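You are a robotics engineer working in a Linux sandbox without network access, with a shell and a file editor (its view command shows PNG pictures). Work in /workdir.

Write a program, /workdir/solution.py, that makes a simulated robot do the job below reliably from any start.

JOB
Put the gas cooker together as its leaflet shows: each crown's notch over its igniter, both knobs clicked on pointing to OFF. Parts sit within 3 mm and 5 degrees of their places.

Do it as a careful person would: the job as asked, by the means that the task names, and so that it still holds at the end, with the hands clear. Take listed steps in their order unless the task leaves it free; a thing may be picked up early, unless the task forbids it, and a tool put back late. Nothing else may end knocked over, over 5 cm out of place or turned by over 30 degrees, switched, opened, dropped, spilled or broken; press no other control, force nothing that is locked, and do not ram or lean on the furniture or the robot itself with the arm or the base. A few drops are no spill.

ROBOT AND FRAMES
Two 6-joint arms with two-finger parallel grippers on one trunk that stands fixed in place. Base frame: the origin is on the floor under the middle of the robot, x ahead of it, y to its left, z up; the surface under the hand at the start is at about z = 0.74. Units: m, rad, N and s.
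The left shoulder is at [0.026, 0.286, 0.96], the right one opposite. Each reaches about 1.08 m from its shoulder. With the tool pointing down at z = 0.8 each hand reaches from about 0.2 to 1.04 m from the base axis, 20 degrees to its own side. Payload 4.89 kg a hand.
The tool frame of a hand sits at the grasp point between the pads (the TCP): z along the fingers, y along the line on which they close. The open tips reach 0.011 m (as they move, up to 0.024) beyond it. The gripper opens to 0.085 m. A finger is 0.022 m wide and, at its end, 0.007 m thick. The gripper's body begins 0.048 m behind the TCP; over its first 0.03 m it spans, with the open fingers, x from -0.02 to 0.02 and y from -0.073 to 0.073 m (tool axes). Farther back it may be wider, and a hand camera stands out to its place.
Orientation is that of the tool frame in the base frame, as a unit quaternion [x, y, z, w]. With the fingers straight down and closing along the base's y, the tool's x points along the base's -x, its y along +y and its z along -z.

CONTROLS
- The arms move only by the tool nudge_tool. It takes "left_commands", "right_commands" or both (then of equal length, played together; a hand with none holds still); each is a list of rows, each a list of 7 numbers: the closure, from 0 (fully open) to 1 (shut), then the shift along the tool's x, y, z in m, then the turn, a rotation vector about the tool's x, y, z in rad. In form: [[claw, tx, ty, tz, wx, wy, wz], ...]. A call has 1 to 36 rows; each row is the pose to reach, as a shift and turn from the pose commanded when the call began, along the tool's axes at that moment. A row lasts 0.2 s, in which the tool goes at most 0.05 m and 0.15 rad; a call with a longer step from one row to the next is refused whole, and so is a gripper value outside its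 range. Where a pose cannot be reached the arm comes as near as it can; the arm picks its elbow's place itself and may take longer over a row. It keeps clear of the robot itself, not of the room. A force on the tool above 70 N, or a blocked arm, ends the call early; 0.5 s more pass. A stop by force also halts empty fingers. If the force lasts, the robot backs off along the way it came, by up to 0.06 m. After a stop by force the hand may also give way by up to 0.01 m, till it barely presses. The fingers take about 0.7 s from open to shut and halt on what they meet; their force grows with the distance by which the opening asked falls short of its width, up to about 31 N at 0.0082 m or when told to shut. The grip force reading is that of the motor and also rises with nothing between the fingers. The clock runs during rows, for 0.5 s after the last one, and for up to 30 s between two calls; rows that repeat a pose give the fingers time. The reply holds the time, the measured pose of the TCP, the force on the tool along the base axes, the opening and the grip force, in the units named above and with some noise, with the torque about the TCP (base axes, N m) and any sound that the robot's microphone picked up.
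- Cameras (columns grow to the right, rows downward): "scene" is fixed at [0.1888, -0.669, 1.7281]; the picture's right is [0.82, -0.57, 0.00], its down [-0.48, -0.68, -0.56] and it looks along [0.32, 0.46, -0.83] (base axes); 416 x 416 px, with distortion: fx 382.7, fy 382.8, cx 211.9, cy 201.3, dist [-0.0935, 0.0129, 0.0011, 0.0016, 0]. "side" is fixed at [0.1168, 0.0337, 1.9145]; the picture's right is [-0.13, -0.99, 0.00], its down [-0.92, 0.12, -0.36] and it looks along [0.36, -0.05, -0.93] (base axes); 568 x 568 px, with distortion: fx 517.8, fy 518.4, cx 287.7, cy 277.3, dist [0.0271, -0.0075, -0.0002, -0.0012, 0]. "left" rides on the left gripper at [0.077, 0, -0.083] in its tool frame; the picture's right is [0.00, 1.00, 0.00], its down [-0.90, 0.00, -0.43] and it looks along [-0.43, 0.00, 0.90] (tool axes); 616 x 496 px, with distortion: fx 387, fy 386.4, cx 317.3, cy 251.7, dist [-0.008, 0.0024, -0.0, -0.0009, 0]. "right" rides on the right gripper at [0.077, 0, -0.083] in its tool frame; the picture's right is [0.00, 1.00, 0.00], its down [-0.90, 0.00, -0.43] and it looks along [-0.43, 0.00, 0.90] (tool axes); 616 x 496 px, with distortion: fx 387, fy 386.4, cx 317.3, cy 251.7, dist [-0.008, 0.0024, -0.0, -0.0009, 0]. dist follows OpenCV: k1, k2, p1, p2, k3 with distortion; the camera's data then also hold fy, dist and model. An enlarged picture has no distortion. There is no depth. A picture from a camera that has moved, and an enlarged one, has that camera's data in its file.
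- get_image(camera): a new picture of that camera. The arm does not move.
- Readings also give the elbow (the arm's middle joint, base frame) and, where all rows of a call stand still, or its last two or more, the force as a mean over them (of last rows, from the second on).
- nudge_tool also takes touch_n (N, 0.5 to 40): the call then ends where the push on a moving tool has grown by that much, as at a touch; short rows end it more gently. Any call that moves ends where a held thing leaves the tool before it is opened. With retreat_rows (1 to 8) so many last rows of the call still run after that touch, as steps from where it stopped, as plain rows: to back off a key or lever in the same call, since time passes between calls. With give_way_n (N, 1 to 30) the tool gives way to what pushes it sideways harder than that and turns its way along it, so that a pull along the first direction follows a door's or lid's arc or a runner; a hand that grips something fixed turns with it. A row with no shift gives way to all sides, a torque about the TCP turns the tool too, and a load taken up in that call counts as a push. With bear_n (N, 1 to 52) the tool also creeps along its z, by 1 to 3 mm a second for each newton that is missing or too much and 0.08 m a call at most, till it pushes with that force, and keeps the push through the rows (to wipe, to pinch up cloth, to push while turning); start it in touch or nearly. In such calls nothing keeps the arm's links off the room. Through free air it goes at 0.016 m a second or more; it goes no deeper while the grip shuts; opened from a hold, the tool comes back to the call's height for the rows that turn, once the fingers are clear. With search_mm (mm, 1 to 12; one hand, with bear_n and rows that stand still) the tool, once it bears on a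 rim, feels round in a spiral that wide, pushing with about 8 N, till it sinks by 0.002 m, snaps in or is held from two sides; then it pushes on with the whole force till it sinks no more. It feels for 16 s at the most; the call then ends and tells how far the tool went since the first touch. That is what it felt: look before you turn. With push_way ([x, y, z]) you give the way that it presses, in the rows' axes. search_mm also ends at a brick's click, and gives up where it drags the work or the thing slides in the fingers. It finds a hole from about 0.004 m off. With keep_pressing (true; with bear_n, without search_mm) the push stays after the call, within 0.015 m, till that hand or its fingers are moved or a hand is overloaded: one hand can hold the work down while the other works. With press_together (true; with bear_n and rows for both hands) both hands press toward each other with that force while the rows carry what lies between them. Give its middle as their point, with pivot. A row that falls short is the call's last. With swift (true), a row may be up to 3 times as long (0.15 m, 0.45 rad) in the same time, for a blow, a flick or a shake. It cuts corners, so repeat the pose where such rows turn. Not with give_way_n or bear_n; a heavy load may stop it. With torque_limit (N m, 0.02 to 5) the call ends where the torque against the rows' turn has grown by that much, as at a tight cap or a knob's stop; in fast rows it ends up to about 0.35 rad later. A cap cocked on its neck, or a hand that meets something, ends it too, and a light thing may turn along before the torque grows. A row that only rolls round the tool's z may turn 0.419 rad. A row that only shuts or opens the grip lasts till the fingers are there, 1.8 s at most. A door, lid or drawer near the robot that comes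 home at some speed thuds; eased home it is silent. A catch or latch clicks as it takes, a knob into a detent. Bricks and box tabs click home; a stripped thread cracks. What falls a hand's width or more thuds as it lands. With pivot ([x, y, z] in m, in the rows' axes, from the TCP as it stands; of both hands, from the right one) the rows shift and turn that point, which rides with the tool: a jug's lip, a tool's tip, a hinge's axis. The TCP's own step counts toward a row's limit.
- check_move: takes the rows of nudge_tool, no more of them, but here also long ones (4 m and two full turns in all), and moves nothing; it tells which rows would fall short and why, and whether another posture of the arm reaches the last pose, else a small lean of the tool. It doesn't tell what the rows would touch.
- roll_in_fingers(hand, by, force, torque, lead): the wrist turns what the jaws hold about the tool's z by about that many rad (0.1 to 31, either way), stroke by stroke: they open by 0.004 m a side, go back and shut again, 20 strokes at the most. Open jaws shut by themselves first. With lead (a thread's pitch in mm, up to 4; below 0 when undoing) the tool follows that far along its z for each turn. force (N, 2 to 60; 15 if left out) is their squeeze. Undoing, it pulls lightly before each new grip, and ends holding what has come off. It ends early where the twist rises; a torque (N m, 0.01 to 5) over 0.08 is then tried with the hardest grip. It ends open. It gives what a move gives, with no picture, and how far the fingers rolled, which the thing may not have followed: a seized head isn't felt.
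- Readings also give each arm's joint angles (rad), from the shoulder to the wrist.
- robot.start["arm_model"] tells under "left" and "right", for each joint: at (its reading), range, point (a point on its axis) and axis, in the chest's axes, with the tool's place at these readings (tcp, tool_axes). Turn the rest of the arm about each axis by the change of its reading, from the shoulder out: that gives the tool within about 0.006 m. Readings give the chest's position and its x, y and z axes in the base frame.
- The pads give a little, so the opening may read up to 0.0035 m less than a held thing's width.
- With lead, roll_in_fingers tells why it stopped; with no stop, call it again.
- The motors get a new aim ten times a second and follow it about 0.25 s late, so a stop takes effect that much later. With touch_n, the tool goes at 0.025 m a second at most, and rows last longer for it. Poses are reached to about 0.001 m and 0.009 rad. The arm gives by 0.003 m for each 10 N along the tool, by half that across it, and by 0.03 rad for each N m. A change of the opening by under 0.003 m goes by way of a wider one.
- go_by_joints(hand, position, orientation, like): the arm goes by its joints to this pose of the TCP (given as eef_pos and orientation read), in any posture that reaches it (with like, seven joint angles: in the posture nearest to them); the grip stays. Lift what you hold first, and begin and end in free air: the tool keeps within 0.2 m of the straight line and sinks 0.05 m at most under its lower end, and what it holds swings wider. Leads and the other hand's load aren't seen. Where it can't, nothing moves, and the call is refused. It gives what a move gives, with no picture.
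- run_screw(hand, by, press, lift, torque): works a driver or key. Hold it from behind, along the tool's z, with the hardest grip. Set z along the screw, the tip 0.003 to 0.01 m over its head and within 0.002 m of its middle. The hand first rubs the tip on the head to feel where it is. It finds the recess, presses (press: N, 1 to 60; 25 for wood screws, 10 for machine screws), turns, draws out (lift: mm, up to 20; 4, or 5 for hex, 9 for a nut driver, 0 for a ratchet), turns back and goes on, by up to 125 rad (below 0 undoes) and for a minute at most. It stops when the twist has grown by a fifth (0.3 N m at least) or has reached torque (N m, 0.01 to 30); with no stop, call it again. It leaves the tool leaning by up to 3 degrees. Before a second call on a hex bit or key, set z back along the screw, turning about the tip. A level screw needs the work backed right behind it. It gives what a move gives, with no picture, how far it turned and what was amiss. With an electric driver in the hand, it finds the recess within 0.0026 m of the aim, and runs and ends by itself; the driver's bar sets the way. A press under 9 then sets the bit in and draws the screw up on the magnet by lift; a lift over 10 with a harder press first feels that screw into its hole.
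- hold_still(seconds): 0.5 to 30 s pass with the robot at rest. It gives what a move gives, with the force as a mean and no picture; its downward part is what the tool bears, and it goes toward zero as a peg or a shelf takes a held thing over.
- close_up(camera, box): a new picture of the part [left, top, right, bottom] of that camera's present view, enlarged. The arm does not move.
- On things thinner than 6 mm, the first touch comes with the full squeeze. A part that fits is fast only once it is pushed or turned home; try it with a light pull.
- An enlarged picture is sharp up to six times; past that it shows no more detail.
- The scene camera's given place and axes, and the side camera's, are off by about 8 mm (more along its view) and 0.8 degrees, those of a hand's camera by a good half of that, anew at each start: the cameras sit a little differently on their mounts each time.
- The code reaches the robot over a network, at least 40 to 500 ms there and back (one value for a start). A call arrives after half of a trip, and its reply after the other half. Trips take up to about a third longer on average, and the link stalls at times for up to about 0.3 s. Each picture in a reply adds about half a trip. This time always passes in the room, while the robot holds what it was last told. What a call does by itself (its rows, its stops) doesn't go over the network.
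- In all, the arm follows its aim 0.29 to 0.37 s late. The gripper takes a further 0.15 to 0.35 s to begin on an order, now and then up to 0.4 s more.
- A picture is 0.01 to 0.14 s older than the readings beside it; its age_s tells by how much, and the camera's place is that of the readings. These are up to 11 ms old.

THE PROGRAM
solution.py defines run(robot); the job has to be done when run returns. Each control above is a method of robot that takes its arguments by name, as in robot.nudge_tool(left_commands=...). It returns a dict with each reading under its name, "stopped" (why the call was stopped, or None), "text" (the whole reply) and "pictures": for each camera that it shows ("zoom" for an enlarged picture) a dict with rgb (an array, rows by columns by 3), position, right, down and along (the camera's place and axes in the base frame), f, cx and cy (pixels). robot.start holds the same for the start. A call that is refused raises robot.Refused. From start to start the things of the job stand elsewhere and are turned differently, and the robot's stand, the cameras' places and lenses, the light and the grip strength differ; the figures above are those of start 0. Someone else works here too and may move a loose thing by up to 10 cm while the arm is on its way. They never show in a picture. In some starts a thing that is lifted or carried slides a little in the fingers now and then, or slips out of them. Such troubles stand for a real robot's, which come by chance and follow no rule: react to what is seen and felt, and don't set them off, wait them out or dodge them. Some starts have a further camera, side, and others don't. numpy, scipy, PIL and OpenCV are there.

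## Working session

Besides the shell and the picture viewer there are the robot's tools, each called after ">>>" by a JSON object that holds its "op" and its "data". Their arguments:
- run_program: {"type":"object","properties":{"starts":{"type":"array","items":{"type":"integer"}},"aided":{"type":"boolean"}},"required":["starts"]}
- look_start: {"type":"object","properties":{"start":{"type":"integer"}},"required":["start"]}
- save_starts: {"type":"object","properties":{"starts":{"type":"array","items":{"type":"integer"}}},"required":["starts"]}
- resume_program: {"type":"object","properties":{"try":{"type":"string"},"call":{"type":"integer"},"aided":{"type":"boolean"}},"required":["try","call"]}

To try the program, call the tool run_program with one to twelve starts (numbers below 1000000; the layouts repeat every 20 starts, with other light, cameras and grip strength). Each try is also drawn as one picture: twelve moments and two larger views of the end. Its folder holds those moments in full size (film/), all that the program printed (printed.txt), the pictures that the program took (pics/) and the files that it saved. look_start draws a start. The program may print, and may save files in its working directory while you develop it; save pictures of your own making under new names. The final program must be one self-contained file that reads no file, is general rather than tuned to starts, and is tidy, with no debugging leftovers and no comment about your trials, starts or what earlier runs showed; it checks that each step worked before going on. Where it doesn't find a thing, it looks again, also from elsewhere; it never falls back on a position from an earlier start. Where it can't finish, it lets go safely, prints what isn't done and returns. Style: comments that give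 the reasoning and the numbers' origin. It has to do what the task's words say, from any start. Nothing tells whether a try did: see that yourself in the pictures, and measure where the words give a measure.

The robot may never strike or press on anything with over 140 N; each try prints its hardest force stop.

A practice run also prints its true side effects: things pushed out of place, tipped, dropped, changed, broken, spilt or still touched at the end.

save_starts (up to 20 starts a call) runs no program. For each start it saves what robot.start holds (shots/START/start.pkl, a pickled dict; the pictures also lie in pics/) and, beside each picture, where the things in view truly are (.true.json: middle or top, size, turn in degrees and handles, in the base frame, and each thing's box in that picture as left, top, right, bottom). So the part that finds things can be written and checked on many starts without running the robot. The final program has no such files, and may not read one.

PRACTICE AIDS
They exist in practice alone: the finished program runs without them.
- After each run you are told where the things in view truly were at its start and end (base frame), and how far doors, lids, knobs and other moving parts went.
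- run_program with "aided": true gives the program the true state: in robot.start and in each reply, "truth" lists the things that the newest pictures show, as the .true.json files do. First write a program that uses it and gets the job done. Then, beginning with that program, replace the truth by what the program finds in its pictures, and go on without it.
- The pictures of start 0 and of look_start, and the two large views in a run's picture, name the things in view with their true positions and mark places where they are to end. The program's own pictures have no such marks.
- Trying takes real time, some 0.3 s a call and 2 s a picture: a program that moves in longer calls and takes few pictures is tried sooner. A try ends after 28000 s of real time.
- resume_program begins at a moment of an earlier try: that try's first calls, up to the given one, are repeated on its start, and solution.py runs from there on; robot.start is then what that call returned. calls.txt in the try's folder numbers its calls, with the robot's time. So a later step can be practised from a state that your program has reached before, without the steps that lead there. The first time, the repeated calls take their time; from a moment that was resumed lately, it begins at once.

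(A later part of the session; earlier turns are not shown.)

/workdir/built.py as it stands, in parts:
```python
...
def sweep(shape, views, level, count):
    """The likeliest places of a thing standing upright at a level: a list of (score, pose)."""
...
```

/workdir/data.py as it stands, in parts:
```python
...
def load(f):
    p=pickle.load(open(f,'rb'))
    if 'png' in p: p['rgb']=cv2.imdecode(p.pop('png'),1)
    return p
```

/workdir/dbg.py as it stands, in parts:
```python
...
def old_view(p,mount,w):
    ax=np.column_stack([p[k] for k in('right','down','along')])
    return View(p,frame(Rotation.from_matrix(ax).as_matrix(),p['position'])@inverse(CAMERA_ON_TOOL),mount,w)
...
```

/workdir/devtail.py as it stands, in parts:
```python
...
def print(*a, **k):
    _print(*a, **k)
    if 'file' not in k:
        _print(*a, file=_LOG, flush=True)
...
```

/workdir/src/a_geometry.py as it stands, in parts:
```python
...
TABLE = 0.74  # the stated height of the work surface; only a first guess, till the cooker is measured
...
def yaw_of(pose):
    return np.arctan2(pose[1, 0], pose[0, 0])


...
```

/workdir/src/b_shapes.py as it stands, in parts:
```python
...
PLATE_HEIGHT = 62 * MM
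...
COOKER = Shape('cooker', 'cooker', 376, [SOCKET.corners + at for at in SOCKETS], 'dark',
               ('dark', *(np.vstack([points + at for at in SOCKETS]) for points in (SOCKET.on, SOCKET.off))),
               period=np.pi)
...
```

```bash
cd /workdir && cat src/d_find.py
```

```text
# ---------------------------------------------------------------------------
# Finding things
# ---------------------------------------------------------------------------

def sweep(shape, views, level, count):
    """The likeliest places of a thing standing upright at a level: a list of (score, pose)."""
    cell = 2 * MM if shape.width < 0.2 else 4 * MM
    height = level + np.median(shape.on[:, 2])
    square = np.array([(0, 0), (0, 1), (1, 0), (1, 1)])
    corners = np.vstack([view.eye + np.clip(view.on_level(view.size * square, height) - view.eye, -0.4, 0.4)
                         for view in views])
    xs, ys = (np.arange(corners[:, k].min(), corners[:, k].max(), cell) for k in (0, 1))
    ground = xs[None, :, None] * X + ys[:, None, None] * Y + height * Z
    total = sights = np.zeros(ground.shape[:2], np.float32)
    feature = 'patch' if shape.feature == 'dark' and level < TABLE + PLATE_HEIGHT / 2 else shape.feature
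    for view in views:
        pixels = view.project(ground).astype(np.float32)
        blur = 0.7 * cell * view.focal[0] / max(view.eye[2] - height, 0.1)
        soft = cv2.GaussianBlur(view.feature(feature), (0, 0), blur)
        seen = view.lookup(view.blocked, pixels) == 0
        total, sights = total + cv2.remap(soft, pixels, None, cv2.INTER_LINEAR) * seen, sights + seen
    plan = total / np.maximum(sights, 1)
    # Turning steps that move the outermost point by about 6 mm.
    turns = [0.0] if shape.period in (0, 2 * np.pi) else np.arange(0, shape.period, 12 * MM / shape.width)
    half = int(norm(shape.off[:, :2]).max() / cell) + 2
    scores = []
    for angle in turns:
        kernel = np.zeros((2 * half + 1,) * 2, np.float32)
        for points, sign in ((shape.on, 1), (shape.off, -1)):
            at = np.round(apply(turn(Z * angle), points) / cell).astype(int) + half
            np.add.at(kernel, (at[:, 1], at[:, 0]), sign / len(points))
        scores.append(cv2.filter2D(plan, -1, kernel, borderType=cv2.BORDER_CONSTANT))
    best, which = np.max(scores, axis=0), np.argmax(scores, axis=0)
    found = []
    for _ in range(count):
        row, column = np.unravel_index(best.argmax(), best.shape)
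        pose = shift([*ground[row, column, :2], level]) @ turn(Z * turns[which[row, column]])
        found.append((best[row, column], pose))
        cv2.circle(best, (int(column), int(row)), int(0.3 * shape.width / cell), -1, -1)
    return found


def point_the_way(shape, pose, views):
    """Turn a crown or knob so that x runs along its notch or stripe; also give how clearly that shows."""
    points, aside = shape.pointer
    if pose[2, 2] < 0 and shape.kind == 'crown':
        points = points - CROWN_RING * Z
    angles = np.arange(0, 2 * np.pi, 3 * DEG)
    turns = Rotation.from_rotvec(angles[:, None] * Z).as_matrix()
    total, count = np.zeros(len(angles)), np.zeros(len(angles))
    for view in views:
        values, seen = [], True
        for offset in (0, -1, 1):
            places = apply(pose, np.einsum('aij,pj->api', turns, points + offset * aside))
            colours = view.colours(places)
            # The stripe is lighter than the ridge beside it; the notch is less yellow than the ring.
            signal = lightness(colours) if shape.kind == 'knob' else 1 / (4 + brassiness(colours) * lightness(colours))
            values.append(np.log(signal + 8 * (shape.kind == 'knob')))
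            seen = seen & view.sees(places)
        contrast = np.clip(values[0] - np.maximum(values[1], values[2]), -1, 1.5)
        total += (contrast * seen).mean(axis=1)
        count += seen.mean(axis=1)
    clarity = ndimage.gaussian_filter1d(total / np.maximum(count, 0.7), 1.5, mode='wrap')
    return pose @ turn(Z * angles[clarity.argmax()]), clarity.max()


def support(shape, pose, views):
    """How well the views together bear a pose out (0 to 1), and how many whole sights of it that rests on."""
    found = np.array([agreement(shape, pose, view) for view in views])
    return (found[:, 0] @ found[:, 1]) / max(found[:, 1].sum(), 0.3), found[:, 1].sum()


def settle(shape, pose, views, reach=6, prior=FREE):
    """Fit a thing from a guess within about reach (mm); give its support and pose."""
    reaches = [r for r in (9, 6, 4, 3, 2) if r <= reach]
    pose = fit(shape, pose, views, reaches, prior)
    if shape.pointer:
        pointed, clarity = point_the_way(shape, pose, views)
        if clarity > 0.25 and (reach > 3 or pointed[:3, 0] @ pose[:3, 0] < np.cos(10 * DEG)):
            pose = pointed
    pose = fit(shape, pose, views, (2, 1.5, 1, 0.7, 0.7), prior)
    return support(shape, pose, views)[0], pose


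def examine(shape, guess, views):
    """Fit a thing found by the rough search, both level and tipped; give its support and pose."""
    level = settle(shape, guess, views, 6, LEVEL)
    fits = [settle(shape, level[1], views, 4, FREE)]
    if 0.25 < max(level[0], fits[0][0]) < 0.6 and shape.width < 0.07:
        centre = apply(level[1], shape.middle)
        fits += [settle(shape, turned(level[1], axis * 28 * DEG, centre), views, 4, FREE)
                   for axis in heading(np.arange(5) * 72 * DEG)]
    tipped = highest(fits)
    # A shadow's edge can pass for a small tilt, so a tilt has to be clearly the better account.
    return tipped if tipped[0] > level[0] + (0.1 if shape.kind == 'cap' else 0.03) else level


def sight_sockets(cooker, view, reach):
    """The sockets that show clearly: their middles on the cooker, and in the picture."""
    points, pixels = [], []
    for at in SOCKETS:
        pose = cooker @ shift(at)
        if not view.sees(apply(pose, SOCKET.middle)):
            continue
        pose = fit(SOCKET, pose, [view], [r for r in (9, 6, 4, 2, 1, 1) if r <= reach], SIDEWAYS)
        match, share = agreement(SOCKET, pose, view)
        if match > 0.55 and share > 0.75:
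            points.append(at + SOCKET.middle)
            pixels.append(view.project(apply(pose, SOCKET.middle)))
    return np.reshape(points, (-1, 3)), np.reshape(pixels, (-1, 2))


def calibrate(cooker, views):
    """Find a hand camera's true mount together with the cooker's pose, from the sockets seen in several views.

    Gives the mount, the cooker's pose and the mean miss in pixels (None if too few sockets show).
    """
    def unpack(values):
        return shift(values[:3]) @ turn(values[3:6]), shift(values[6:9]) @ turned(cooker, Z * values[9])

    def misses(values):
        mount, pose = unpack(values)
        rows = [view.project(apply(pose, points), view.nominal @ mount) - pixels
                for view, (points, pixels) in zip(views, sights)]
        # The mount is stated to be off by about 5 mm and half a degree; a miss is about 0.3 px.
        return np.concatenate([np.concatenate(rows).ravel(), 0.3 * values[:3] / 0.005, 0.3 * values[3:6] / 0.01])

    values = np.zeros(10)
    for reach in (9, 4, 2):
        sights = [sight_sockets(unpack(values)[1], view, reach) for view in views]
        if sum(len(points) >= 3 for points, _ in sights) < 3:
            return np.eye(4), cooker, None
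        values = optimize.least_squares(misses, values, loss='soft_l1', f_scale=0.5, x_scale=0.01).x
        for view in views:
            view.set_mount(unpack(values)[0])
    return *unpack(values), np.abs(misses(values)[:-6]).mean()


def colour_gains(cooker, views):
    """The gains for red, green and blue that give the cooker's plate its usual cream colour."""
    plate = apply(cooker, block(np.linspace(-150, 80, 12), np.linspace(-175, 175, 16), (0,)))
    colour = np.median(np.vstack([view.colours(plate)[view.sees(plate)] for view in views]), axis=0)
    return np.array([1.05, 1, 0.91]) * colour[1] / colour


def face_cooker(cooker, views):
    """The sockets look the same after half a turn; the brass spindles tell which side is the front."""
    def brass_on_spindles(pose):
        spindles = apply(pose, [at + SPINDLE_OFFSET + Z * z * MM for at in BURNER_AT.values() for z in (8, 11, 14)])
        return sum((view.lookup(view.feature('brass'), view.project(spindles)) * view.sees(spindles)).sum()
                   for view in views)
    return max((cooker, cooker @ turn(Z * np.pi)), key=brass_on_spindles)


def over_cooker(cooker, points, margin=0.0):
    x, y, _ = apply(inverse(cooker), points).T
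    return (x > BODY[0][0] - margin) & (x < BODY[0][1] + margin) & (np.abs(y) < BODY[1][1] + margin)


def belief(shape, pose, views, cooker):
    """How sure it is (0 to 1) that this part lies there: by its edges, its pointer and its place."""
    match, sights = support(shape, pose, views)
    if shape.kind in ('pan', 'cap'):
        match *= 1 - 0.25 * (1 - pose[2, 2] ** 2) ** 2  # on end it is a sliver, for which any straight edge can pass
    elif shape.kind == 'knob' and pose[2, 2] < 0.4:
        match *= 0.9    # its stripe is turned away, and can vouch for nothing
    elif shape.pointer:
        match *= np.clip(0.5 + point_the_way(shape, pose, views)[1], 0.5, 1)
    lowest = apply(pose, shape.corners)[:, 2].min() - cooker[2, 3]
    highest_rest = 0.06 if over_cooker(cooker, pose[:3, 3], shape.width / 2) else 0.02 - PLATE_HEIGHT
    lowest_rest = 0 if over_cooker(cooker, pose[:3, 3], -shape.width / 2) else -PLATE_HEIGHT
    astray = max(lowest - highest_rest, lowest_rest - lowest, 0)
    if apply(pose, shape.middle)[0] < apply(cooker, PLATE.mean(axis=0))[0] - TABLE_FRONT - 0.04:
        match *= 0.75   # more likely something on the floor
    return match * min(0.5 + 0.4 * sights, 1) * np.exp(-(astray / 0.015) ** 2)


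def candidates(shape, views, cooker, near=None, within=np.inf):
    """Places where a part may lie, on the table or on the cooker: a list of (belief, pose), best first.

    A tipped part fits an upright model badly, so a clear mark in the rough search also counts for a little.
    """
    seeds = []
    for view in views:
        for level, on_top in ((5 * MM - PLATE_HEIGHT, False), (8 * MM, True)):
            seeds += [(score, pose) for score, pose in sweep(shape, [view], cooker[2, 3] + level, 6)
                      if over_cooker(cooker, pose[:3, 3], 0.02 if on_top else 0) == on_top
                      and (near is None or norm(pose[:2, 3] - near[:2]) < within)]
    seeds.sort(key=lambda seed: -seed[0])
    tried, found = [], []
    for score, guess in seeds:
        if score < max(0.5 * seeds[0][0], 0.08) or len(tried) >= 12:
            break
        if any(norm(guess[:3, 3] - place) < 0.012 for place in tried):
            continue
        tried.append(guess[:3, 3])
        seeing = [view for view in views if view.sees(apply(guess, shape.on)).mean() > 0.5]
        seeing = sorted(seeing, key=lambda view: norm(view.eye - guess[:3, 3]))[:3]
        if seeing:
            pose = examine(shape, guess, seeing)[1]
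            found.append(highest([(belief(shape, pose, seeing, cooker), pose), (0.2 + 0.2 * score, guess)]))
    found.sort(key=lambda candidate: -candidate[0])
    return [(sure, pose) for k, (sure, pose) in enumerate(found)
            if all(norm(pose[:2, 3] - better[:2, 3]) > shape.width / 3 for _, better in found[:k])]


@functools.lru_cache(None)
def silhouettes(shape, count=500, size=36):
    """A part's outline from many directions in its own frame: the directions, and points and tangents for each."""
    if shape.skeleton:
        return Z[None], *(np.vstack([mark[k] for mark in shape.skeleton])[None] for k in (0, 1))
    # The golden angle (2.4 rad) spreads them evenly over the sphere.
    heights = np.linspace(-1, 1, count)
    directions = heading(np.arange(count) * 2.4) * np.sqrt(1 - heights ** 2)[:, None] + heights[:, None] * Z
    outlines = []
    for direction in directions:
        plane = turn(swing(Z, direction))[:3, :2]
        points, normals = map(np.vstack, zip(*(outline_of(hull, hull @ plane / MM, 1.0) for hull in shape.hulls)))
        beyond = points @ plane + 0.5 * MM * normals
        outside = [spatial.Delaunay(hull @ plane).find_simplex(beyond) < 0 for hull in shape.hulls]
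        free = np.flatnonzero(np.all(outside, axis=0))
        free = free[np.arange(size) * len(free) // size]
        outlines.append((points[free], np.cross(direction, normals[free] @ plane.T)))
    return directions, *map(np.array, zip(*outlines))


def outline_fit(shape, axes, middles, views, fields):
    """For many poses at once: how well (0 to 1) a part's outline runs along the edges in the views' edge fields."""
    directions, points, tangents = (table.astype(np.float32) for table in silhouettes(shape))
    points -= shape.middle
    total = 0
    for view, field in zip(views, fields):
        local_axes = (view.pose[:3, :3].T @ axes).astype(np.float32)
        origins = view.local(middles).astype(np.float32)
        side = (np.einsum('nij,ni->nj', local_axes, -origins) @ directions.T).argmax(axis=1)
        at = local_axes @ points[side].transpose(0, 2, 1) + origins[..., None]
        along = local_axes @ tangents[side].transpose(0, 2, 1)
        flat = at[:, :2] / np.maximum(at[:, 2:], 0.02)
        along = along[:, :2] - flat * along[:, 2:]
        dx, dy = (along / (np.hypot(along[:, :1], along[:, 1:]) + 1e-9)).transpose(1, 0, 2)
        found = cv2.remap(field, *(flat[:, k] * np.float32(view.focal[k]) + np.float32(view.centre[k]) for k in (0, 1)),
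                          cv2.INTER_NEAREST).transpose(2, 0, 1)
        aligned, lighter = found[0] * (dy * dy - dx * dx) - found[1] * 2 * dx * dy, found[3] * dx - found[2] * dy
        total = total + (0.3 * np.clip(aligned, 0, 1) + 0.7 * np.clip(lighter, 0, 1)).mean(axis=1)
    return total / len(views)


def strew(dice, count):
    """Random orientations; those near level, either way up, are the likelier."""
    tilts = np.where(dice.random(count) < 0.5, dice.uniform(0, 45 * DEG, count), np.arccos(dice.uniform(-1, 1, count)))
    tilts = np.where(dice.random(count) < 0.2, np.pi - tilts, tilts)
    spins = dice.uniform(0, 2 * np.pi, (2, count))
    return Rotation.from_euler('zxz', np.column_stack([spins[0], tilts, spins[1]])).as_matrix()


def tumble(shape, point, views, terrain, count=20000, keep=120, brood=24):
    """The likeliest poses of a part that lies anyhow near a point.

    Many poses are strewn there, resting about on the terrain; the best are then
    jiggled, less and less, while the edges they are matched with get sharper.
    """
    def rate(axes, middles):
        nearness = np.exp(-(norm((middles - point)[:, :2]) / shape.width) ** 2 / 4)
        return outline_fit(shape, axes, middles, views, fields) * nearness

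    dice = np.random.default_rng(0)
    axes, middles = strew(dice, count), point + dice.normal(0, max(0.015, shape.width / 4.5), (count, 3))
    feet = np.einsum('nij,pj->npi', axes, shape.corners[::len(shape.corners) // 40] - shape.middle) + middles[:, None]
    middles[:, 2] += terrain.depth(feet, terrain.tight) + dice.uniform(-10 * MM, 20 * MM, count)
    for share in (1, 0.7, 0.5, 0.35):
        blur = share * np.clip(shape.width / 20, 4 * MM, 7 * MM)
        fields = [view.edge_field(shape.feature, blur * view.scale(point)) for view in views]
        if share == 0.7:
            # By now the place is known far better than the way up, so half of them are strewn there anew.
            old = np.argsort(-rate(axes, middles))[:keep // 2]
            fresh = strew(dice, count), middles[dice.choice(old, count)] + dice.normal(0, 2 * MM, (count, 3))
            new = np.argsort(-rate(*fresh))[:keep // 2]
            axes, middles = (np.concatenate([kept[old], added[new]]) for kept, added in zip((axes, middles), fresh))
        best = np.argsort(-rate(axes, middles))[:keep]
        axes, middles = axes[best], middles[best]
        for _ in range(5):
            sizes = np.linspace(0, blur, brood)[:, None, None]
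            jolts = (sizes * dice.normal(0, 2.4 / shape.width, (brood, keep, 3))).reshape(-1, 3)
            axes = Rotation.from_rotvec(jolts).as_matrix() @ np.tile(axes, (brood, 1, 1))
            middles = (middles + sizes * dice.normal(0, (0.4, 0.4, 0.9), (brood, keep, 3))).reshape(-1, 3)
            best = rate(axes, middles).reshape(brood, keep).argmax(axis=0) * keep + np.arange(keep)
            axes, middles = axes[best], middles[best]
    distinct = []
    for k in np.argsort(-rate(axes, middles)):
        if all(norm(middles[k] - middles[j]) > 0.01 or axes[k, :, 2] @ axes[j, :, 2] < np.cos(15 * DEG)
               for j in distinct):
            distinct.append(k)
    return [frame(axes[k], middles[k]) @ shift(-shape.middle) for k in distinct[:8]]


def flipped(shape, pose):
    """The pose in which a part shows nearly the same outline, but lies the other way up."""
    return pose @ turned(np.eye(4), X * np.pi, Z * np.mean(shape.drum))


def spigot_shows(shape, pose, views):
    """Whether a cap or crown that is taken to lie face down has the ring of shade at its spigot's wall."""
    radius, length = shape.spigot
    # Rings on the spigot's end, on the face round it, and three on its wall.
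    rings = [apply(pose, circle((radius + out) * MM, share * length * MM, 36))
             for out, share in ((-2, 0), (4.5, 1), (0.3, 0.4), (0.3, 0.7), (1, 1))]
    depths = []
    for view in views:
        end, face, *wall = (np.log(8 + view.colours(points).mean(axis=-1)) for points in rings)
        depths.append(np.clip(np.minimum(end, face) - np.min(wall, axis=0), 0, 0.4).mean())
    # The wall is darker than the faces beside it by a tenth or more; a plain face varies by a fiftieth.
    return np.mean(depths) > 0.06


def make_out(shape, guess, views, cooker, terrain):
    """Fit a part near a rough guess, whichever way up it lies: (belief, pose)."""
    middle = apply(guess, shape.middle)
    pose = examine(shape, shift(middle - shape.middle) @ turn(Z * yaw_of(guess)), views)[1]
    sure = belief(shape, pose, views, cooker)
    if sure < 0.65:
        # The outline hardly tells which way up a flat part is.
        poses = [settle(shape, way, views, 4)[1] for rough in tumble(shape, middle, views, terrain)
                 for way in (rough, flipped(shape, rough))]
        # Among so many, one may beat the plain account by chance, hence the handicap.
        sure, pose = highest([(sure, pose)] + [(belief(shape, other, views, cooker) - 0.04, other) for other in poses])
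    if shape.spigot and abs(pose[2, 2]) > 0.5:
        face_down = pose[2, 2] < 0
        if spigot_shows(shape, pose if face_down else flipped(shape, pose), views) != face_down:
            pose = settle(shape, flipped(shape, pose), views, 4)[1]
    return sure, pose


def perched(shape, top, views, cooker):
    """Fit a part that lies level on the top of another, or with its spigot sunk into it: (belief, pose)."""
    offsets = [0, *circle(11 * MM, 0, 6)] + ([-Z * shape.spigot[1] * MM] if shape.spigot else [])
    pose = highest(settle(shape, shift(top + offset), views, 6, FLAT) for offset in offsets)[1]
    return belief(shape, pose, views, cooker), pose


def clear_mark(shape, point, views, cooker):
    """How clearly (0 to 1) a patch of a part's colour and size shows on the table near a point, and its pose."""
    for score, pose in sweep(shape, views, cooker[2, 3] - PLATE_HEIGHT + 5 * MM, 8):
        if norm(pose[:2, 3] - point[:2]) < shape.width / 2 and not over_cooker(cooker, pose[:3, 3]):
            return score, pose
    return 0.0, None


def find_boards(views, middle):
    """The corners of the blue boards that lie on the table round the cooker's middle."""
    cell, corner = 3 * MM, middle - [0.3, 0.7, PLATE_HEIGHT - BOARD]
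    ground = corner + cell * (np.arange(200)[None, :, None] * X + np.arange(467)[:, None, None] * Y)
    votes = 0
    for view in views:
        colours = view.colours(ground)
        # This is 0.25 or more on a board and under 0.1 on the table.
        blue = (colours[..., 2] - colours[..., 0]) / (colours.max(axis=-1) + 12) > 0.17
        # From some places the cooker or a part hides a spot, so a vote for counts double.
        votes = votes + view.sees(ground) * np.where(blue, 2, -1)
    patches = cv2.morphologyEx((votes > 0).astype(np.uint8), cv2.MORPH_OPEN, np.ones((5, 5), np.uint8))
    outlines = cv2.findContours(patches, cv2.RETR_EXTERNAL, cv2.CHAIN_APPROX_SIMPLE)[0]
    return [corner + cell * np.column_stack([cv2.boxPoints(cv2.minAreaRect(outline)), np.zeros(4)])
            for outline in outlines if cv2.contourArea(outline) * cell ** 2 > 0.02]
```

```bash
cd /workdir && sed -n 1,175p src/g_job.py
```

```text
# ---------------------------------------------------------------------------
# The job
# ---------------------------------------------------------------------------

class Part:
    """A part in the pose in which it was last seen, and how sure that sighting was (0 to 1)."""

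    def __init__(self, shape, pose, sure=1.0):
        self.shape, self.pose, self.sure = shape, pose, sure

    @property
    def middle(self):
        return apply(self.pose, self.shape.middle)

    def hulls(self):
        return [apply(self.pose, hull) for hull in self.shape.hulls]


class Step(Part):
    """A part in its place: on which burner and where on the cooker. Its pose follows from the cooker's."""

    def __init__(self, shape, size, place):
        super().__init__(shape, None)
        self.size, self.place = size, place
        self.name = shape.name if size in shape.name else f'{shape.name} of the {size} burner'

    def covers(self, other):
        """Whether this part has to come off before the other can be handled."""
        stack = ('pan', 'crown', 'cap', 'grid')
        return (self.size == other.size and self.shape.kind in stack
                and other.shape.kind in stack[:stack.index(self.shape.kind)])


def leaflet_steps():
    """The leaflet's steps in their order: pans, crowns, caps, grids, knobs.

    A pan lies on the plate. A crown's ring (10 mm over its foot) lies on the 22 mm burner, with its
    notch toward the knobs, where the igniter stands. A cap's disc (8 mm over its foot) lies on the
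    crown. A grid's legs stand on the plate inside the sockets. A knob sits on its spindle's collar,
    with its stripe toward the burners, where OFF is marked.
    """
    return [Step(shapes[size], size, shift(at + np.multiply(offset, MM)) @ turn(Z * yaw))
            for shapes, offset, yaw in ((PANS, (0, 0, 0), 0), (CROWNS, (0, 0, 12), np.pi), (CAPS, (0, 0, 29), 0),
                                        (dict.fromkeys(BURNER_AT, GRID), (0, 0, 0.7), 0),
                                        (dict.fromkeys(BURNER_AT, KNOB), SPINDLE_OFFSET / MM + (0, 0, 2), 0))
            for size, at in BURNER_AT.items()]


def misfit(shape, pose, goal):
    """How far a part is from its place, as a share of what is allowed.

    The job allows 3 mm and 5 degrees, of which some is kept for the error of measuring. Caps and
    knobs are glossy black, so their height and slope are measured less well; but one that is not
    home rides 8 mm or more high. A grid with one leg out of its socket slopes by only 3 degrees.
    """
    error = inverse(goal) @ pose
    middle = apply(error, shape.middle) - shape.middle
    high, tilted, twisted = {'pan': (2.6, 3.5, 3.5), 'crown': (2.6, 3.5, 3.5), 'cap': (4, 5, 5),
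                             'grid': (2.6, 2, 3.5), 'knob': (4.5, 5, 4.5)}[shape.kind]
    twist = wrap(yaw_of(error), shape.period) if shape.period else 0
    return max(norm(middle[:2]) / (2.4 * MM), abs(middle[2]) / (high * MM),
               tilt_of(error) / (tilted * DEG), abs(twist) / (twisted * DEG))


# How far over its seat a part first meets the cooker: a pan meets the burner, a crown the igniter,
# a cap the crown, a grid the sockets and a knob the spindle.
ENTRY = {'pan': 22 * MM, 'crown': 12 * MM, 'cap': 8 * MM, 'grid': 7 * MM, 'knob': 15 * MM}
# The push (N) that counts as a touch: well over the force reading's noise of about 1 N, and too light to harm anything.
TOUCH = 7
# Marks on the scale of belief, which is about the share of a part's edges that the pictures bear out:
# most of them in good light, a scant half in deep shade, and about a third by chance among other edges.
FAINT, LIKELY, CERTAIN = 0.38, 0.47, 0.6


class Bench:
    """What lies on the table, and how the hands get about and look at it."""

    def __init__(self, robot):
        readings = dict(robot.start)
        self.hands = [Hand(robot, readings, name) for name in ('left', 'right')]
        self.steps = leaflet_steps()
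        self.cooker = None
        self.boards = []
        self.fitted = []    # the steps that are done
        self.loose = []     # sightings of the other parts
        self.ventured = []  # the points at which a doubtful sighting was acted on for the present step
        self.surveys = 0

    def things(self, but=()):
        return [part for part in self.fitted + self.loose if part.sure > LIKELY and part not in but]

    def terrain(self, but=()):
        if self.cooker is None:
            # Nothing of the job stands higher than this, the leaflet aside.
            return Terrain(TABLE + 0.12, [])
        hulls = [apply(self.cooker, hull) for hull in cooker_hulls()] + self.boards
        hulls += [apply(part.pose, solid) for part in self.things(but) for solid in part.shape.solids]
        return Terrain(self.cooker[2, 3] - PLATE_HEIGHT, hulls)

    def middle(self):
        """The middle of the work: the cooker's, or straight ahead while that is not known."""
        if self.cooker is None:
            return np.array([0.57, 0, TABLE + PLATE_HEIGHT])
        return apply(self.cooker, PLATE.mean(axis=0))

    def hand_for(self, point):
        return self.hands[int(point[1] < self.middle()[1])]

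    # ----- getting about -----

    def park(self, hand):
        rest = shift([0.36, self.middle()[1] + 0.37 * hand.side, TABLE + 0.31]) @ DOWN
        if gap(hand.pose, rest)[0] > 0.02:
            hand.move(*route(hand, rest, self.terrain()), step=0.048)

    def travel(self, hand, target):
        """Take a hand to a pose through free air, with the other hand out of the way."""
        self.park(self.hands[hand is self.hands[0]])
        stopped = hand.move(*route(hand, target, self.terrain()), step=0.03 if hand.load else 0.048)
        if stopped:
            raise Trouble(f'the {hand.name} hand was stopped on its way ({stopped})')

    def view_from(self, hand, eye, *angles):
        self.travel(hand, camera_pose(eye, *angles))
        return hand.look()

    def eye_for(self, hand, point, back, inward, height):
        """A place for the camera over a point; never far out, where a wall or the shelf may be."""
        x, y, _ = self.middle()
        return np.clip(point + [-back, -hand.side * inward, height], (0.22, y - 0.4, 0), (x + 0.2, y + 0.4, 2))

    def view_of(self, hand, point, back=0.02, inward=0.0, height=0.24):
        eye = self.eye_for(hand, point, back, inward, height)
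        ahead, aside = np.arctan2((point - eye)[:2], height)
        # Aimed a little beyond the point, which then shows above the fingers, and sideways only if need be.
        return self.view_from(hand, eye, ahead + 8 * DEG, 0.0, aside - np.clip(aside, -28 * DEG, 28 * DEG))

    def slanted_view_of(self, hand, part, first):
        """A second picture of a part, well apart from the first and from a side where nothing hides it."""
        terrain, rim = self.terrain(), part.middle + circle(0.4 * part.shape.width, 0, 8)

        def drawback(offset):
            eye = self.eye_for(hand, part.middle, *offset)
            sight_lines = rim[:, None] + np.linspace(0.03, 0.4, 20)[:, None] * (eye - rim[:, None])
            return np.mean(terrain.depth(sight_lines, terrain.tight) > 0) + max(1 - norm(eye - first.eye) / 0.08, 0)

        offsets = (0.1, 0.06, 0.21), (0.1, -0.06, 0.21), (0, 0.11, 0.21), (0, -0.11, 0.21)
        return self.view_of(hand, part.middle, *min(offsets, key=drawback))

    def masked(self, views, shape, point=None):
        """The views without the fitted things that could pass for a part's edges, and without
        the plate if the part lies beside the cooker, where the plate may hide it."""
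        known = self.fitted + [Part(COOKER, self.cooker)]
        hulls = [hull for part in known if part.shape.cue == shape.cue for hull in part.hulls()]
        if point is not None and not over_cooker(self.cooker, point, 0.4 * shape.width):
            hulls.append(apply(self.cooker, PLATE))
        return [view.without(hulls) for view in views]

    # ----- the cooker -----

    def set_cooker(self, pose):
        """Take in the cooker's pose, and face each hand's own measure of it the same way."""
        self.cooker = pose
        for step in self.steps:
            step.pose = pose @ step.place
        for hand in self.hands:
            if hand.cooker[:3, 0] @ pose[:3, 0] < 0:
                hand.cooker = hand.cooker @ turn(Z * np.pi)

    def overviews(self, hand, rows):
        return [self.view_from(hand, (x, 0.12 * hand.side, TABLE + 0.40), 12 * DEG) for x in rows]

    def find_cooker(self):
```

```bash
cd /workdir && cat src/c_view.py; grep -n "COOKER\|SOCKET" src/b_shapes.py; ls runs/031_start407 runs/031_start407/pics; cat runs/031_start407/pics/004_left.json; cat runs/031_start407/calls.txt | cut -c1-200
```

```text
# ---------------------------------------------------------------------------
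# Pictures, and fitting shapes to their edges
# ---------------------------------------------------------------------------

def lightness(rgb):
    """Low only on black things: the blue boards count as light even in shadow."""
    return rgb.max(axis=-1) + 1.5 * np.maximum(rgb[..., 2] - rgb[..., 0], 0)


def brassiness(rgb):
    """About 0.5 on brass, under 0.25 on the cream plate and the table."""
    return np.maximum(np.minimum(rgb[..., 0], rgb[..., 1]) - rgb[..., 2], 0) / (rgb.max(axis=-1) + 12)


# How well the colours just inside and outside an edge suit each type of edge; 1 is certain.
CUES = {'dark': lambda inner, outer: np.log((lightness(outer) + 8) / (lightness(inner) + 8)) / 0.6,
        'brass': lambda inner, outer: (brassiness(inner) - np.maximum(brassiness(outer), 0.1)) / 0.2,
        'hub': lambda inner, outer: (brassiness(outer) - np.maximum(brassiness(inner), 0.1)) / 0.2,
        'any': lambda inner, outer: norm(outer - inner) / (norm(outer + inner) / 2 + 40) / 0.25}


class View:
    """A hand camera's picture, freed of distortion, with the place it was taken from."""

    def __init__(self, picture, tool, mount, opening, gains=1.0):
        self.tool, self.nominal = tool, tool @ CAMERA_ON_TOOL
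        self.focal = np.array([picture['f'], picture.get('fy', picture['f'])])
        self.centre = np.array([picture['cx'], picture['cy']])
        self.opening = opening
        rgb = np.asarray(picture['rgb'], np.float32)
        self.size = np.array(rgb.shape[1::-1])
        if 'dist' in picture:
            lens = np.diag([*self.focal, 1.0])
            lens[:2, 2] = self.centre
            maps = cv2.initUndistortRectifyMap(lens, np.asarray(picture['dist'], float), None, lens,
                                               rgb.shape[1::-1], cv2.CV_32FC1)
            rgb = cv2.remap(rgb, *maps, cv2.INTER_LINEAR, borderMode=cv2.BORDER_REPLICATE)
        self.rgb = cv2.GaussianBlur(rgb, (0, 0), 0.6)
        self.tint(gains)
        self.set_mount(mount)

    def tint(self, gains):
        self.rgb, self.features = self.rgb * np.float32(gains), {}

    def set_mount(self, mount):
        """Take in how the camera truly sits (a pose in its stated frame), and mask the fingers."""
        self.pose = self.nominal @ mount
        self.eye = self.pose[:3, 3]
        self.hidden = np.zeros(self.size[::-1], np.uint8)
        self.cover(self.hidden, [apply(self.tool, piece) for piece in gripper_hulls(self.opening)])
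        self.hidden = cv2.dilate(self.hidden, np.ones((7, 7), np.uint8))
        self.hidden[:3] = self.hidden[-3:] = self.hidden[:, :3] = self.hidden[:, -3:] = 1
        self.blocked = self.hidden

    def without(self, hulls):
        """The same picture, in which no edge or feature counts where these things show."""
        mask = np.zeros_like(self.hidden)
        self.cover(mask, hulls)
        view = copy.copy(self)
        view.blocked = self.hidden | cv2.dilate(mask, np.ones((5, 5), np.uint8))
        return view

    def cover(self, mask, hulls):
        for hull in hulls:
            outline = cv2.convexHull(np.clip(self.project(hull), -2000, 2000).astype(np.float32))
            cv2.fillConvexPoly(mask, np.round(outline * 16).astype(np.int32), 1, shift=4)

    def local(self, points, pose=None):
        pose = self.pose if pose is None else pose
        return (np.asarray(points) - pose[:3, 3]) @ pose[:3, :3]

    def project(self, points, pose=None):
        local = self.local(points, pose)
        return local[..., :2] / np.maximum(local[..., 2:], 0.01) * self.focal + self.centre

    def scale(self, point):
        """Pixels to the metre at a point."""
        return self.focal[0] / max(self.local(point)[2], 0.01)

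    def ray(self, pixels):
        flat = (np.asarray(pixels) - self.centre) / self.focal
        return np.concatenate([flat, np.ones_like(flat[..., :1])], axis=-1) @ self.pose[:3, :3].T

    def on_level(self, pixels, z):
        ray = self.ray(pixels)
        return self.eye + ray * (z - self.eye[2]) / np.minimum(ray[..., 2:], -0.05)

    def lookup(self, mask, pixels):
        at = np.clip(np.round(pixels).astype(int), 0, self.size - 1)
        return mask[at[..., 1], at[..., 0]]

    def sees(self, points):
        return self.lookup(self.hidden, self.project(points)) == 0

    def sample(self, pixels):
        pixels = np.asarray(pixels, np.float32)
        grid = pixels.reshape(-1, pixels.shape[-2], 2)
        colours = cv2.remap(self.rgb, grid, None, cv2.INTER_LINEAR, borderMode=cv2.BORDER_REPLICATE)
        return colours.reshape(*pixels.shape[:-1], 3)

    def colours(self, points):
        return self.sample(self.project(points))

    def feature(self, name):
        """A map, from 0 to 1, of what is dark, of dark patches, dark wires, brass or edges."""
        if name not in self.features:
            if name == 'brass':
                level = (brassiness(self.rgb) - 0.25) / 0.15
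            elif name == 'edge':
                soft = np.log(cv2.GaussianBlur(self.rgb, (0, 0), 0.8) + 30)
                level = norm(np.hypot(*np.gradient(soft, axis=(0, 1)))) / 0.06 - 0.3
            else:
                # Dark against its surroundings: closing wipes out what is narrower than a cap, or a wire.
                # A patch has to be narrow both ways, which the strip of shade along the cooker is not.
                width = 0.012 if name == 'wire' else 0.075
                span = int(width * self.focal[0] / max(self.eye[2] - TABLE - 0.05, 0.1)) | 1
                windows = [(span, 1), (1, span)] if name == 'patch' else [(span, span)]
                light = lightness(self.rgb) + 8
                closed = [cv2.morphologyEx(light, cv2.MORPH_CLOSE, np.ones(window, np.uint8)) for window in windows]
                level = np.log(np.min(closed, axis=0) / light) / 0.6 - 0.3
            self.features[name] = np.clip(level, 0, 1).astype(np.float32)
        return self.features[name]

    def edge_field(self, name, blur):
        """The edges round a feature, smeared by blur (pixels). Two layers hold the cosine and sine of
        twice their normal's angle; two more, for dark things, the normal toward the lighter side."""
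        soft = cv2.GaussianBlur(self.rgb, (0, 0), 1.0)
        down, right = np.gradient(np.log(soft + 30), axis=(0, 1))
        doubled = np.dstack([(right ** 2 - down ** 2).sum(axis=2), (2 * right * down).sum(axis=2)])
        strength = self.feature('edge') * cv2.dilate(self.feature(name), np.ones((5, 5), np.uint8))
        doubled *= (strength / (norm(doubled) + 1e-9))[..., None]
        # A shadow's edge is much less steep than 0.15 a pixel, an outline about that or steeper.
        rise = np.dstack(np.gradient(np.log(lightness(soft) + 8))[::-1])
        rise *= (np.clip(norm(rise) / 0.15 - 0.3, 0, 1) * (name == 'dark') / (norm(rise) + 1e-9))[..., None]
        layers = np.dstack([doubled, rise]) * (self.blocked == 0)[..., None]
        # An edge is about 3 px wide, so this leaves a lone one at about 1 whatever the blur.
        return cv2.GaussianBlur(layers, (0, 0), blur) * max(blur * 2.5 / 3, 1)


def outline_of(points, pixels, spacing):
    """Evenly spaced points on the outline of a convex piece, and the outward normals in the picture."""
    order = cv2.convexHull(pixels.astype(np.float32), returnPoints=False).ravel()
    order = np.append(order, order[0])
    steps = np.diff(pixels[order], axis=0)
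    lengths = norm(steps) + 1e-9
    ends = np.cumsum(lengths)
    along = np.linspace(0, ends[-1], int(np.clip(ends[-1] / spacing, 12, 200)), endpoint=False)
    edge = np.searchsorted(ends, along, side='right')
    left = ((ends[edge] - along) / lengths[edge])[:, None]
    normals = steps[edge, ::-1] * [1, -1] / lengths[edge, None]
    return left * points[order[edge]] + (1 - left) * points[order[edge + 1]], normals


def contours(shape, pose, view):
    """The edges a thing would show: a list of (cue, points, normals), and the share of them in sight."""
    hulls = [apply(pose, hull) for hull in shape.hulls]
    covered = np.zeros_like(view.hidden)
    if len(hulls) > 1:
        view.cover(covered, hulls)
    points, normals = map(np.vstack, zip(*(outline_of(hull, view.project(hull), 4.0) for hull in hulls)))
    free = view.lookup(covered, view.project(points) + 2.5 * normals) == 0
    edges = [(shape.cue, points[free], normals[free])]
    eye = apply(inverse(pose), view.eye)
    for points, tangents, side, cue in shape.marks:
        z = points[0, 2]
        if side * (eye[2] - z) < 0.2 * norm(eye):
            continue
        if cue == 'brass':
            # Where a wall of the notch shows 3 px wide or more, the brass ends
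            # at its foot, till the other wall hides that.
            facing = np.cross(tangents[0], Z) @ eye / (norm(tangents[0]) * norm(eye))
            if facing > 0.2:
                continue
            points = points - np.clip(facing * CROWN_RING * view.scale(pose[:3, 3]) - 2.5, 0, 1) * side * CROWN_RING * Z
        if shape.kind == 'pan' and 0 < z < shape.height:
            # The floor shows only where the line of sight passes inside the rim.
            at_rim = points + (eye - points) * (shape.height - z) / (eye[2] - z)
            inside = norm(at_rim[:, :2]) < shape.width / 2 - 4 * MM
            points, tangents = points[inside], tangents[inside]
        along = view.project(apply(pose, points + 0.01 * tangents)) - view.project(apply(pose, points))
        edges.append((cue, apply(pose, points), -side * along[:, ::-1] * [1, -1] / (norm(along)[:, None] + 1e-12)))
    shown = []
    for cue, points, normals in edges:
        keep = view.lookup(view.blocked, view.project(points)) == 0
        if keep.any():
            shown.append((cue, points[keep], normals[keep]))
    return shown, sum(len(e[1]) for e in shown) / max(sum(len(e[1]) for e in edges), 1)


def match_edges(view, cue, points, normals, reach):
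    """Look along each normal for the best edge within reach (pixels); give its offset and quality."""
    steps = np.arange(-np.ceil(reach) - 2, np.ceil(reach) + 2.1, 0.5)
    profile = view.sample(view.project(points)[:, None] + steps[None, :, None] * normals[:, None])
    # Blur mixes light, not picture values: undo the gamma, or dark things come out too small.
    light = (profile / 255) ** 2
    slope = norm(light[:, 2:] - light[:, :-2])
    before, peak, after = slope[:, 2:-4], slope[:, 3:-3], slope[:, 4:-2]
    quality = np.clip(CUES[cue](profile[:, :-8], profile[:, 8:]), 0, None)
    # A true edge holds much of the contrast in its steepest pixel; a soft shadow or grain does not.
    quality *= (peak >= before) & (peak > after) & (peak > 0.22 * norm(light[:, 8:] - light[:, :-8]))
    steps = steps[4:-4]
    merit = np.tanh(0.7 * quality) * np.sqrt(norm(profile[:, 5:-3] - profile[:, 3:-5])) / (1 + (steps / reach) ** 2)
    best = np.arange(len(points)), merit.argmax(axis=1)
    bend = np.minimum(before[best] - 2 * peak[best] + after[best], -1e-9)
    return steps[best[1]] + 0.25 * np.clip((before[best] - after[best]) / bend, -1, 1), np.minimum(quality[best], 1)


def gather(shape, pose, view, reach):
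    """All edge matches of a thing in a view: points, normals, offsets, qualities; and the share in sight."""
    edges, share = contours(shape, pose, view)
    if not edges:
        return None, 0.0
    reach = np.clip(reach * view.scale(pose[:3, 3]), 1.5, 40)
    rows = [(points, normals, *match_edges(view, cue, points, normals, reach)) for cue, points, normals in edges]
    return [np.concatenate(column) for column in zip(*rows)], share


def spread(shifts, turns, axes=np.eye(3)):
    """How far a thing may plausibly lie from a guess (mm and degrees along three axes), as a weight matrix."""
    both = np.kron(np.eye(2), axes)
    return both @ np.diag(np.concatenate([np.multiply(shifts, MM), np.multiply(turns, DEG)]) ** -2.0) @ both.T


FIXED = 1e-3
FREE = spread((50, 50, 50), (60, 60, 60))
LEVEL = spread((50, 50, 50), (FIXED, FIXED, 60))
FLAT = spread((50, 50, FIXED), (FIXED, FIXED, 60))
NEAR = spread((4, 4, 4), (6, 6, 12))
SIDEWAYS = spread((1000, 1000, 1), (FIXED, FIXED, FIXED))


def fit(shape, pose, views, reaches, prior=FREE):
    """Move a thing till its edges lie on the pictures' edges.

    reaches: how far (mm) to look for edges in each round.
    prior: the spread of the given pose.
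    """
    moved = np.zeros(6)
    for reach in reaches:
        centre = apply(pose, shape.middle)
        rows, offsets, qualities, widths = [], [], [], []
        for view in views:
            found, _ = gather(shape, pose, view, reach * MM)
            if found is None:
                continue
            points, normals, offset, quality = found
            local = view.local(points)
            across = normals * view.focal / local[:, 2:]
            pull = np.column_stack([across, -(across * local[:, :2]).sum(axis=1) / local[:, 2]]) @ view.pose[:3, :3].T
            rows.append(np.hstack([pull, np.cross(points - centre, pull)]))
            offsets.append(offset)
            qualities.append(quality)
            widths.append(np.full(len(offset), max(0.3 * reach * MM * view.scale(centre), 0.5)))
        if not rows:
            break
        rows, offsets, qualities, widths = map(np.concatenate, (rows, offsets, qualities, widths))
        # A round thing's turn about its own axis cannot be seen, so it is held still.
        damping = np.zeros((6, 6))
        damping[3:, 3:] = np.outer(pose[:3, 2], pose[:3, 2]) * (0 if shape.period else 1e8)
        damping += np.diag([1e3] * 3 + [3.0] * 3)
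        step = np.zeros(6)
        for slack in (3, 1.5, 1, 1):
            weights = qualities / (1 + ((offsets - rows @ step) / (slack * widths)) ** 2) ** 2 / (4 * widths ** 2)
            weighted = rows.T * weights
            step = np.linalg.solve(weighted @ rows + prior + damping, weighted @ offsets - prior @ moved)
        pose = shift(step[:3]) @ turned(pose, step[3:], centre)
        moved += step
    return pose


def agreement(shape, pose, view):
    """The share (0 to 1) of a thing's edges in sight that the picture bears out, and the share in sight."""
    found, share = gather(shape, pose, view, 0.8 * MM)
    if found is None:
        return 0.0, 0.0
    slack = max(0.4 * MM * view.scale(pose[:3, 3]), 1.0)
    return float(np.mean(found[3] * np.exp(-0.5 * (found[2] / slack) ** 2))), share
117:SOCKETS = np.array([at + corner for at in BURNER_AT.values() for corner in block((-68, 68), (-68, 68), (0,))])
118:SOCKET = Shape('socket', 'socket', 18, [lathe((9, 0), (9, 7), count=32)], 'dark',
120:COOKER = Shape('cooker', 'cooker', 376, [SOCKET.corners + at for at in SOCKETS], 'dark',
121:               ('dark', *(np.vstack([points + at for at in SOCKETS]) for points in (SOCKET.on, SOCKET.off))),
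134:    hulls += COOKER.hulls
runs/031_start407:
calls.txt
film
film.png
pics
printed.txt
solution.py

runs/031_start407/pics:
000_left.json
000_left.png
000_right.json
000_right.png
000_scene.json
000_scene.png
000_side.json
000_side.png
004_left.json
004_left.png
006_left.json
006_left.png
010_right.json
010_right.png
013_right.json
013_right.png
017_left.json
017_left.png
019_left.json
019_left.png
023_right.json
023_right.png
026_right.json
026_right.png
030_left.json
030_left.png
032_left.json
032_left.png
036_right.json
036_right.png
039_right.json
039_right.png
{"position": [0.4188, 0.1196, 1.1432], "right": [-0.0005, 1.0, -0.0002], "down": [0.9776, 0.0006, 0.2103], "along": [0.2103, -0.0001, -0.9776], "f": 387.0, "cx": 317.3, "cy": 251.7, "fy": 386.4, "dist": [-0.008, 0.0024, -0.0, -0.0009, 0], "model": "radial", "age_s": 0.036}1 2.8 s nudge_tool
2 5.8 s nudge_tool
3 6.1 s get_image
4 8.7 s nudge_tool
5 9.0 s get_image
6 12.3 s nudge_tool
7 14.9 s nudge_tool
8 15.3 s get_image
9 17.7 s nudge_tool
10 18.0 s get_image
11 22.4 s nudge_tool
12 25.0 s nudge_tool
13 25.4 s get_image
14 27.8 s nudge_tool
15 28.1 s get_image
16 31.2 s nudge_tool
17 33.8 s nudge_tool
18 34.2 s get_image
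19 36.5 s nudge_tool
20 36.9 s get_image
21 41.0 s nudge_tool
22 43.8 s nudge_tool
23 44.2 s get_image
24 46.8 s nudge_tool
25 47.2 s get_image
26 50.8 s nudge_tool
27 53.6 s nudge_tool
28 53.9 s get_image
29 56.5 s nudge_tool
30 56.8 s get_image
31 61.6 s nudge_tool
```

```bash
cd /workdir && cat > t39.py <<'EOF'
from dbg import *
import json
from PIL import Image
def pics(run):
    out=[]
    for f in sorted(glob.glob(f'runs/{run}/pics/*.json')):
        b=os.path.basename(f)
        if b.startswith('000') or 'true' in b: continue
        p=json.load(open(f)); p['rgb']=np.array(Image.open(f[:-5]+'.png').convert('RGB')); p['name']=b[:-5]
        out.append(p)
    return out
if __name__=='__main__':
    for run in sorted(os.path.basename(d) for d in glob.glob('runs/031_start*')):
        P=pics(run)[:12 if run.endswith('407') else 4]
        V=[old_view(p,np.eye(4),0.085) for p in P]
        def s(vs):
            sc,g=sweep(COOKER,vs,TABLE+PLATE_HEIGHT,1)[0]
            return '%.2f (%.3f %.3f %.0f)'%(sc,g[0,3],g[1,3],np.degrees(yaw_of(g)))
        print(run,'all',s(V[:4]),'| left',s(V[:2]),'| right',s(V[2:4]))
        if run.endswith('407'):
            for p,v in zip(P,V): print('   ',p['name'],s([v]))
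            print('  all',s(V[:8]),s(V))
EOF
python3 t39.py; sed -n 105,140p src/b_shapes.py
```

```text
031_start400 all 0.71 (0.530 -0.068 0) | left 0.68 (0.529 -0.075 179) | right 0.86 (0.534 -0.064 0)
031_start401 all 0.83 (0.579 0.033 0) | left 0.83 (0.579 0.031 0) | right 0.66 (0.583 0.033 179)
031_start402 all 0.80 (0.646 -0.016 95) | left 0.72 (0.644 -0.018 95) | right 0.79 (0.650 -0.016 95)
031_start403 all 0.72 (0.678 -0.024 0) | left 0.59 (0.674 -0.019 0) | right 0.74 (0.681 -0.028 179)
031_start404 all 0.77 (0.629 -0.074 0) | left 0.60 (0.625 -0.072 179) | right 0.86 (0.630 -0.074 0)
031_start405 all 0.59 (0.627 -0.025 179) | left 0.55 (0.632 -0.030 179) | right 0.72 (0.627 -0.025 179)
031_start406 all 0.78 (0.577 -0.069 0) | left 0.59 (0.573 -0.069 179) | right 0.82 (0.577 -0.069 0)
031_start407 all 0.37 (0.513 0.060 97) | left 0.70 (0.510 0.061 97) | right 0.68 (0.509 0.040 97)
    004_left 0.68 (0.510 0.061 97)
    006_left 0.58 (0.511 0.059 97)
    010_right 0.54 (0.505 0.043 97)
    013_right 0.52 (0.511 0.036 97)
    017_left 0.38 (0.510 0.063 97)
    019_left 0.56 (0.511 0.060 97)
    023_right 0.52 (0.504 0.040 97)
    026_right 0.49 (0.505 0.038 97)
    030_left 0.69 (0.510 0.062 97)
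    032_left 0.32 (0.774 0.058 112)
    036_right 0.61 (0.509 0.038 97)
    039_right 0.30 (0.610 -0.041 4)
  all 0.32 (0.512 0.060 97) 0.34 (0.512 0.060 97)
031_start408 all 0.55 (0.628 -0.063 2) | left 0.64 (0.624 -0.072 2) | right 0.86 (0.632 -0.059 0)
031_start409 all 0.83 (0.628 0.032 0) | left 0.85 (0.624 0.033 179) | right 0.65 (0.628 0.032 0)
CAPS = {size: cap_shape(size, r) for size, r in BURNER_RADIUS.items()}
GRID, KNOB = grid_shape(), knob_shape()

# The cooker's origin lies on its top plate midway between the burners; x points
# from the knobs to the burners (the way to OFF) and y to the large burner.
BURNER_AT = {'large': np.array([0, 92, 0]) * MM, 'small': np.array([0, -92, 0]) * MM}
SPINDLE_OFFSET = np.array([-123, 0, 0]) * MM
PLATE_HEIGHT = 62 * MM
BOARD = 8 * MM      # the thickness of the boards on which most parts lie
TABLE_FRONT = 0.2   # about how far the table's front edge lies before the cooker's middle
BODY = np.array([(-160, 90), (-188, 188)]) * MM
PLATE = block(*BODY / MM, (0,))
SOCKETS = np.array([at + corner for at in BURNER_AT.values() for corner in block((-68, 68), (-68, 68), (0,))])
SOCKET = Shape('socket', 'socket', 18, [lathe((9, 0), (9, 7), count=32)], 'dark',
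               ('dark', lathe((3, 5), (6, 5), count=8), lathe((18, 5), count=16)))
COOKER = Shape('cooker', 'cooker', 376, [SOCKET.corners + at for at in SOCKETS], 'dark',
               ('dark', *(np.vstack([points + at for at in SOCKETS]) for points in (SOCKET.on, SOCKET.off))),
               period=np.pi)

# The tool with its fingers straight down, and the hand camera's stated place (it leans 25.5 degrees toward them).
DOWN = turn(Y * np.pi)
CAMERA_LEAN = np.arcsin(0.4305)
CAMERA_ON_TOOL = shift((0.077, 0, -0.083)) @ turn(-Y * CAMERA_LEAN) @ turn(Z * np.pi / 2)
FULL_OPENING = 85 * MM


def cooker_hulls():
    """The body with its gas inlet, and all that stands on it."""
    hulls = [block(BODY[0] / MM, BODY[1] / MM, (-62, 0)), block((90, 113), (-107, -93), (-62, -19))]
    hulls += COOKER.hulls
    for size, at in BURNER_AT.items():
        radius = BURNER_RADIUS[size]
        burner = lathe((radius, 0), (radius, 22))
        igniter = lathe((2, 22), (2, 34), count=8) - (radius - 4.5) * MM * X
        spindle = lathe((8.5, 0), (4, 17), count=8) + SPINDLE_OFFSET
        hulls += [burner + at, igniter + at, spindle + at]
```

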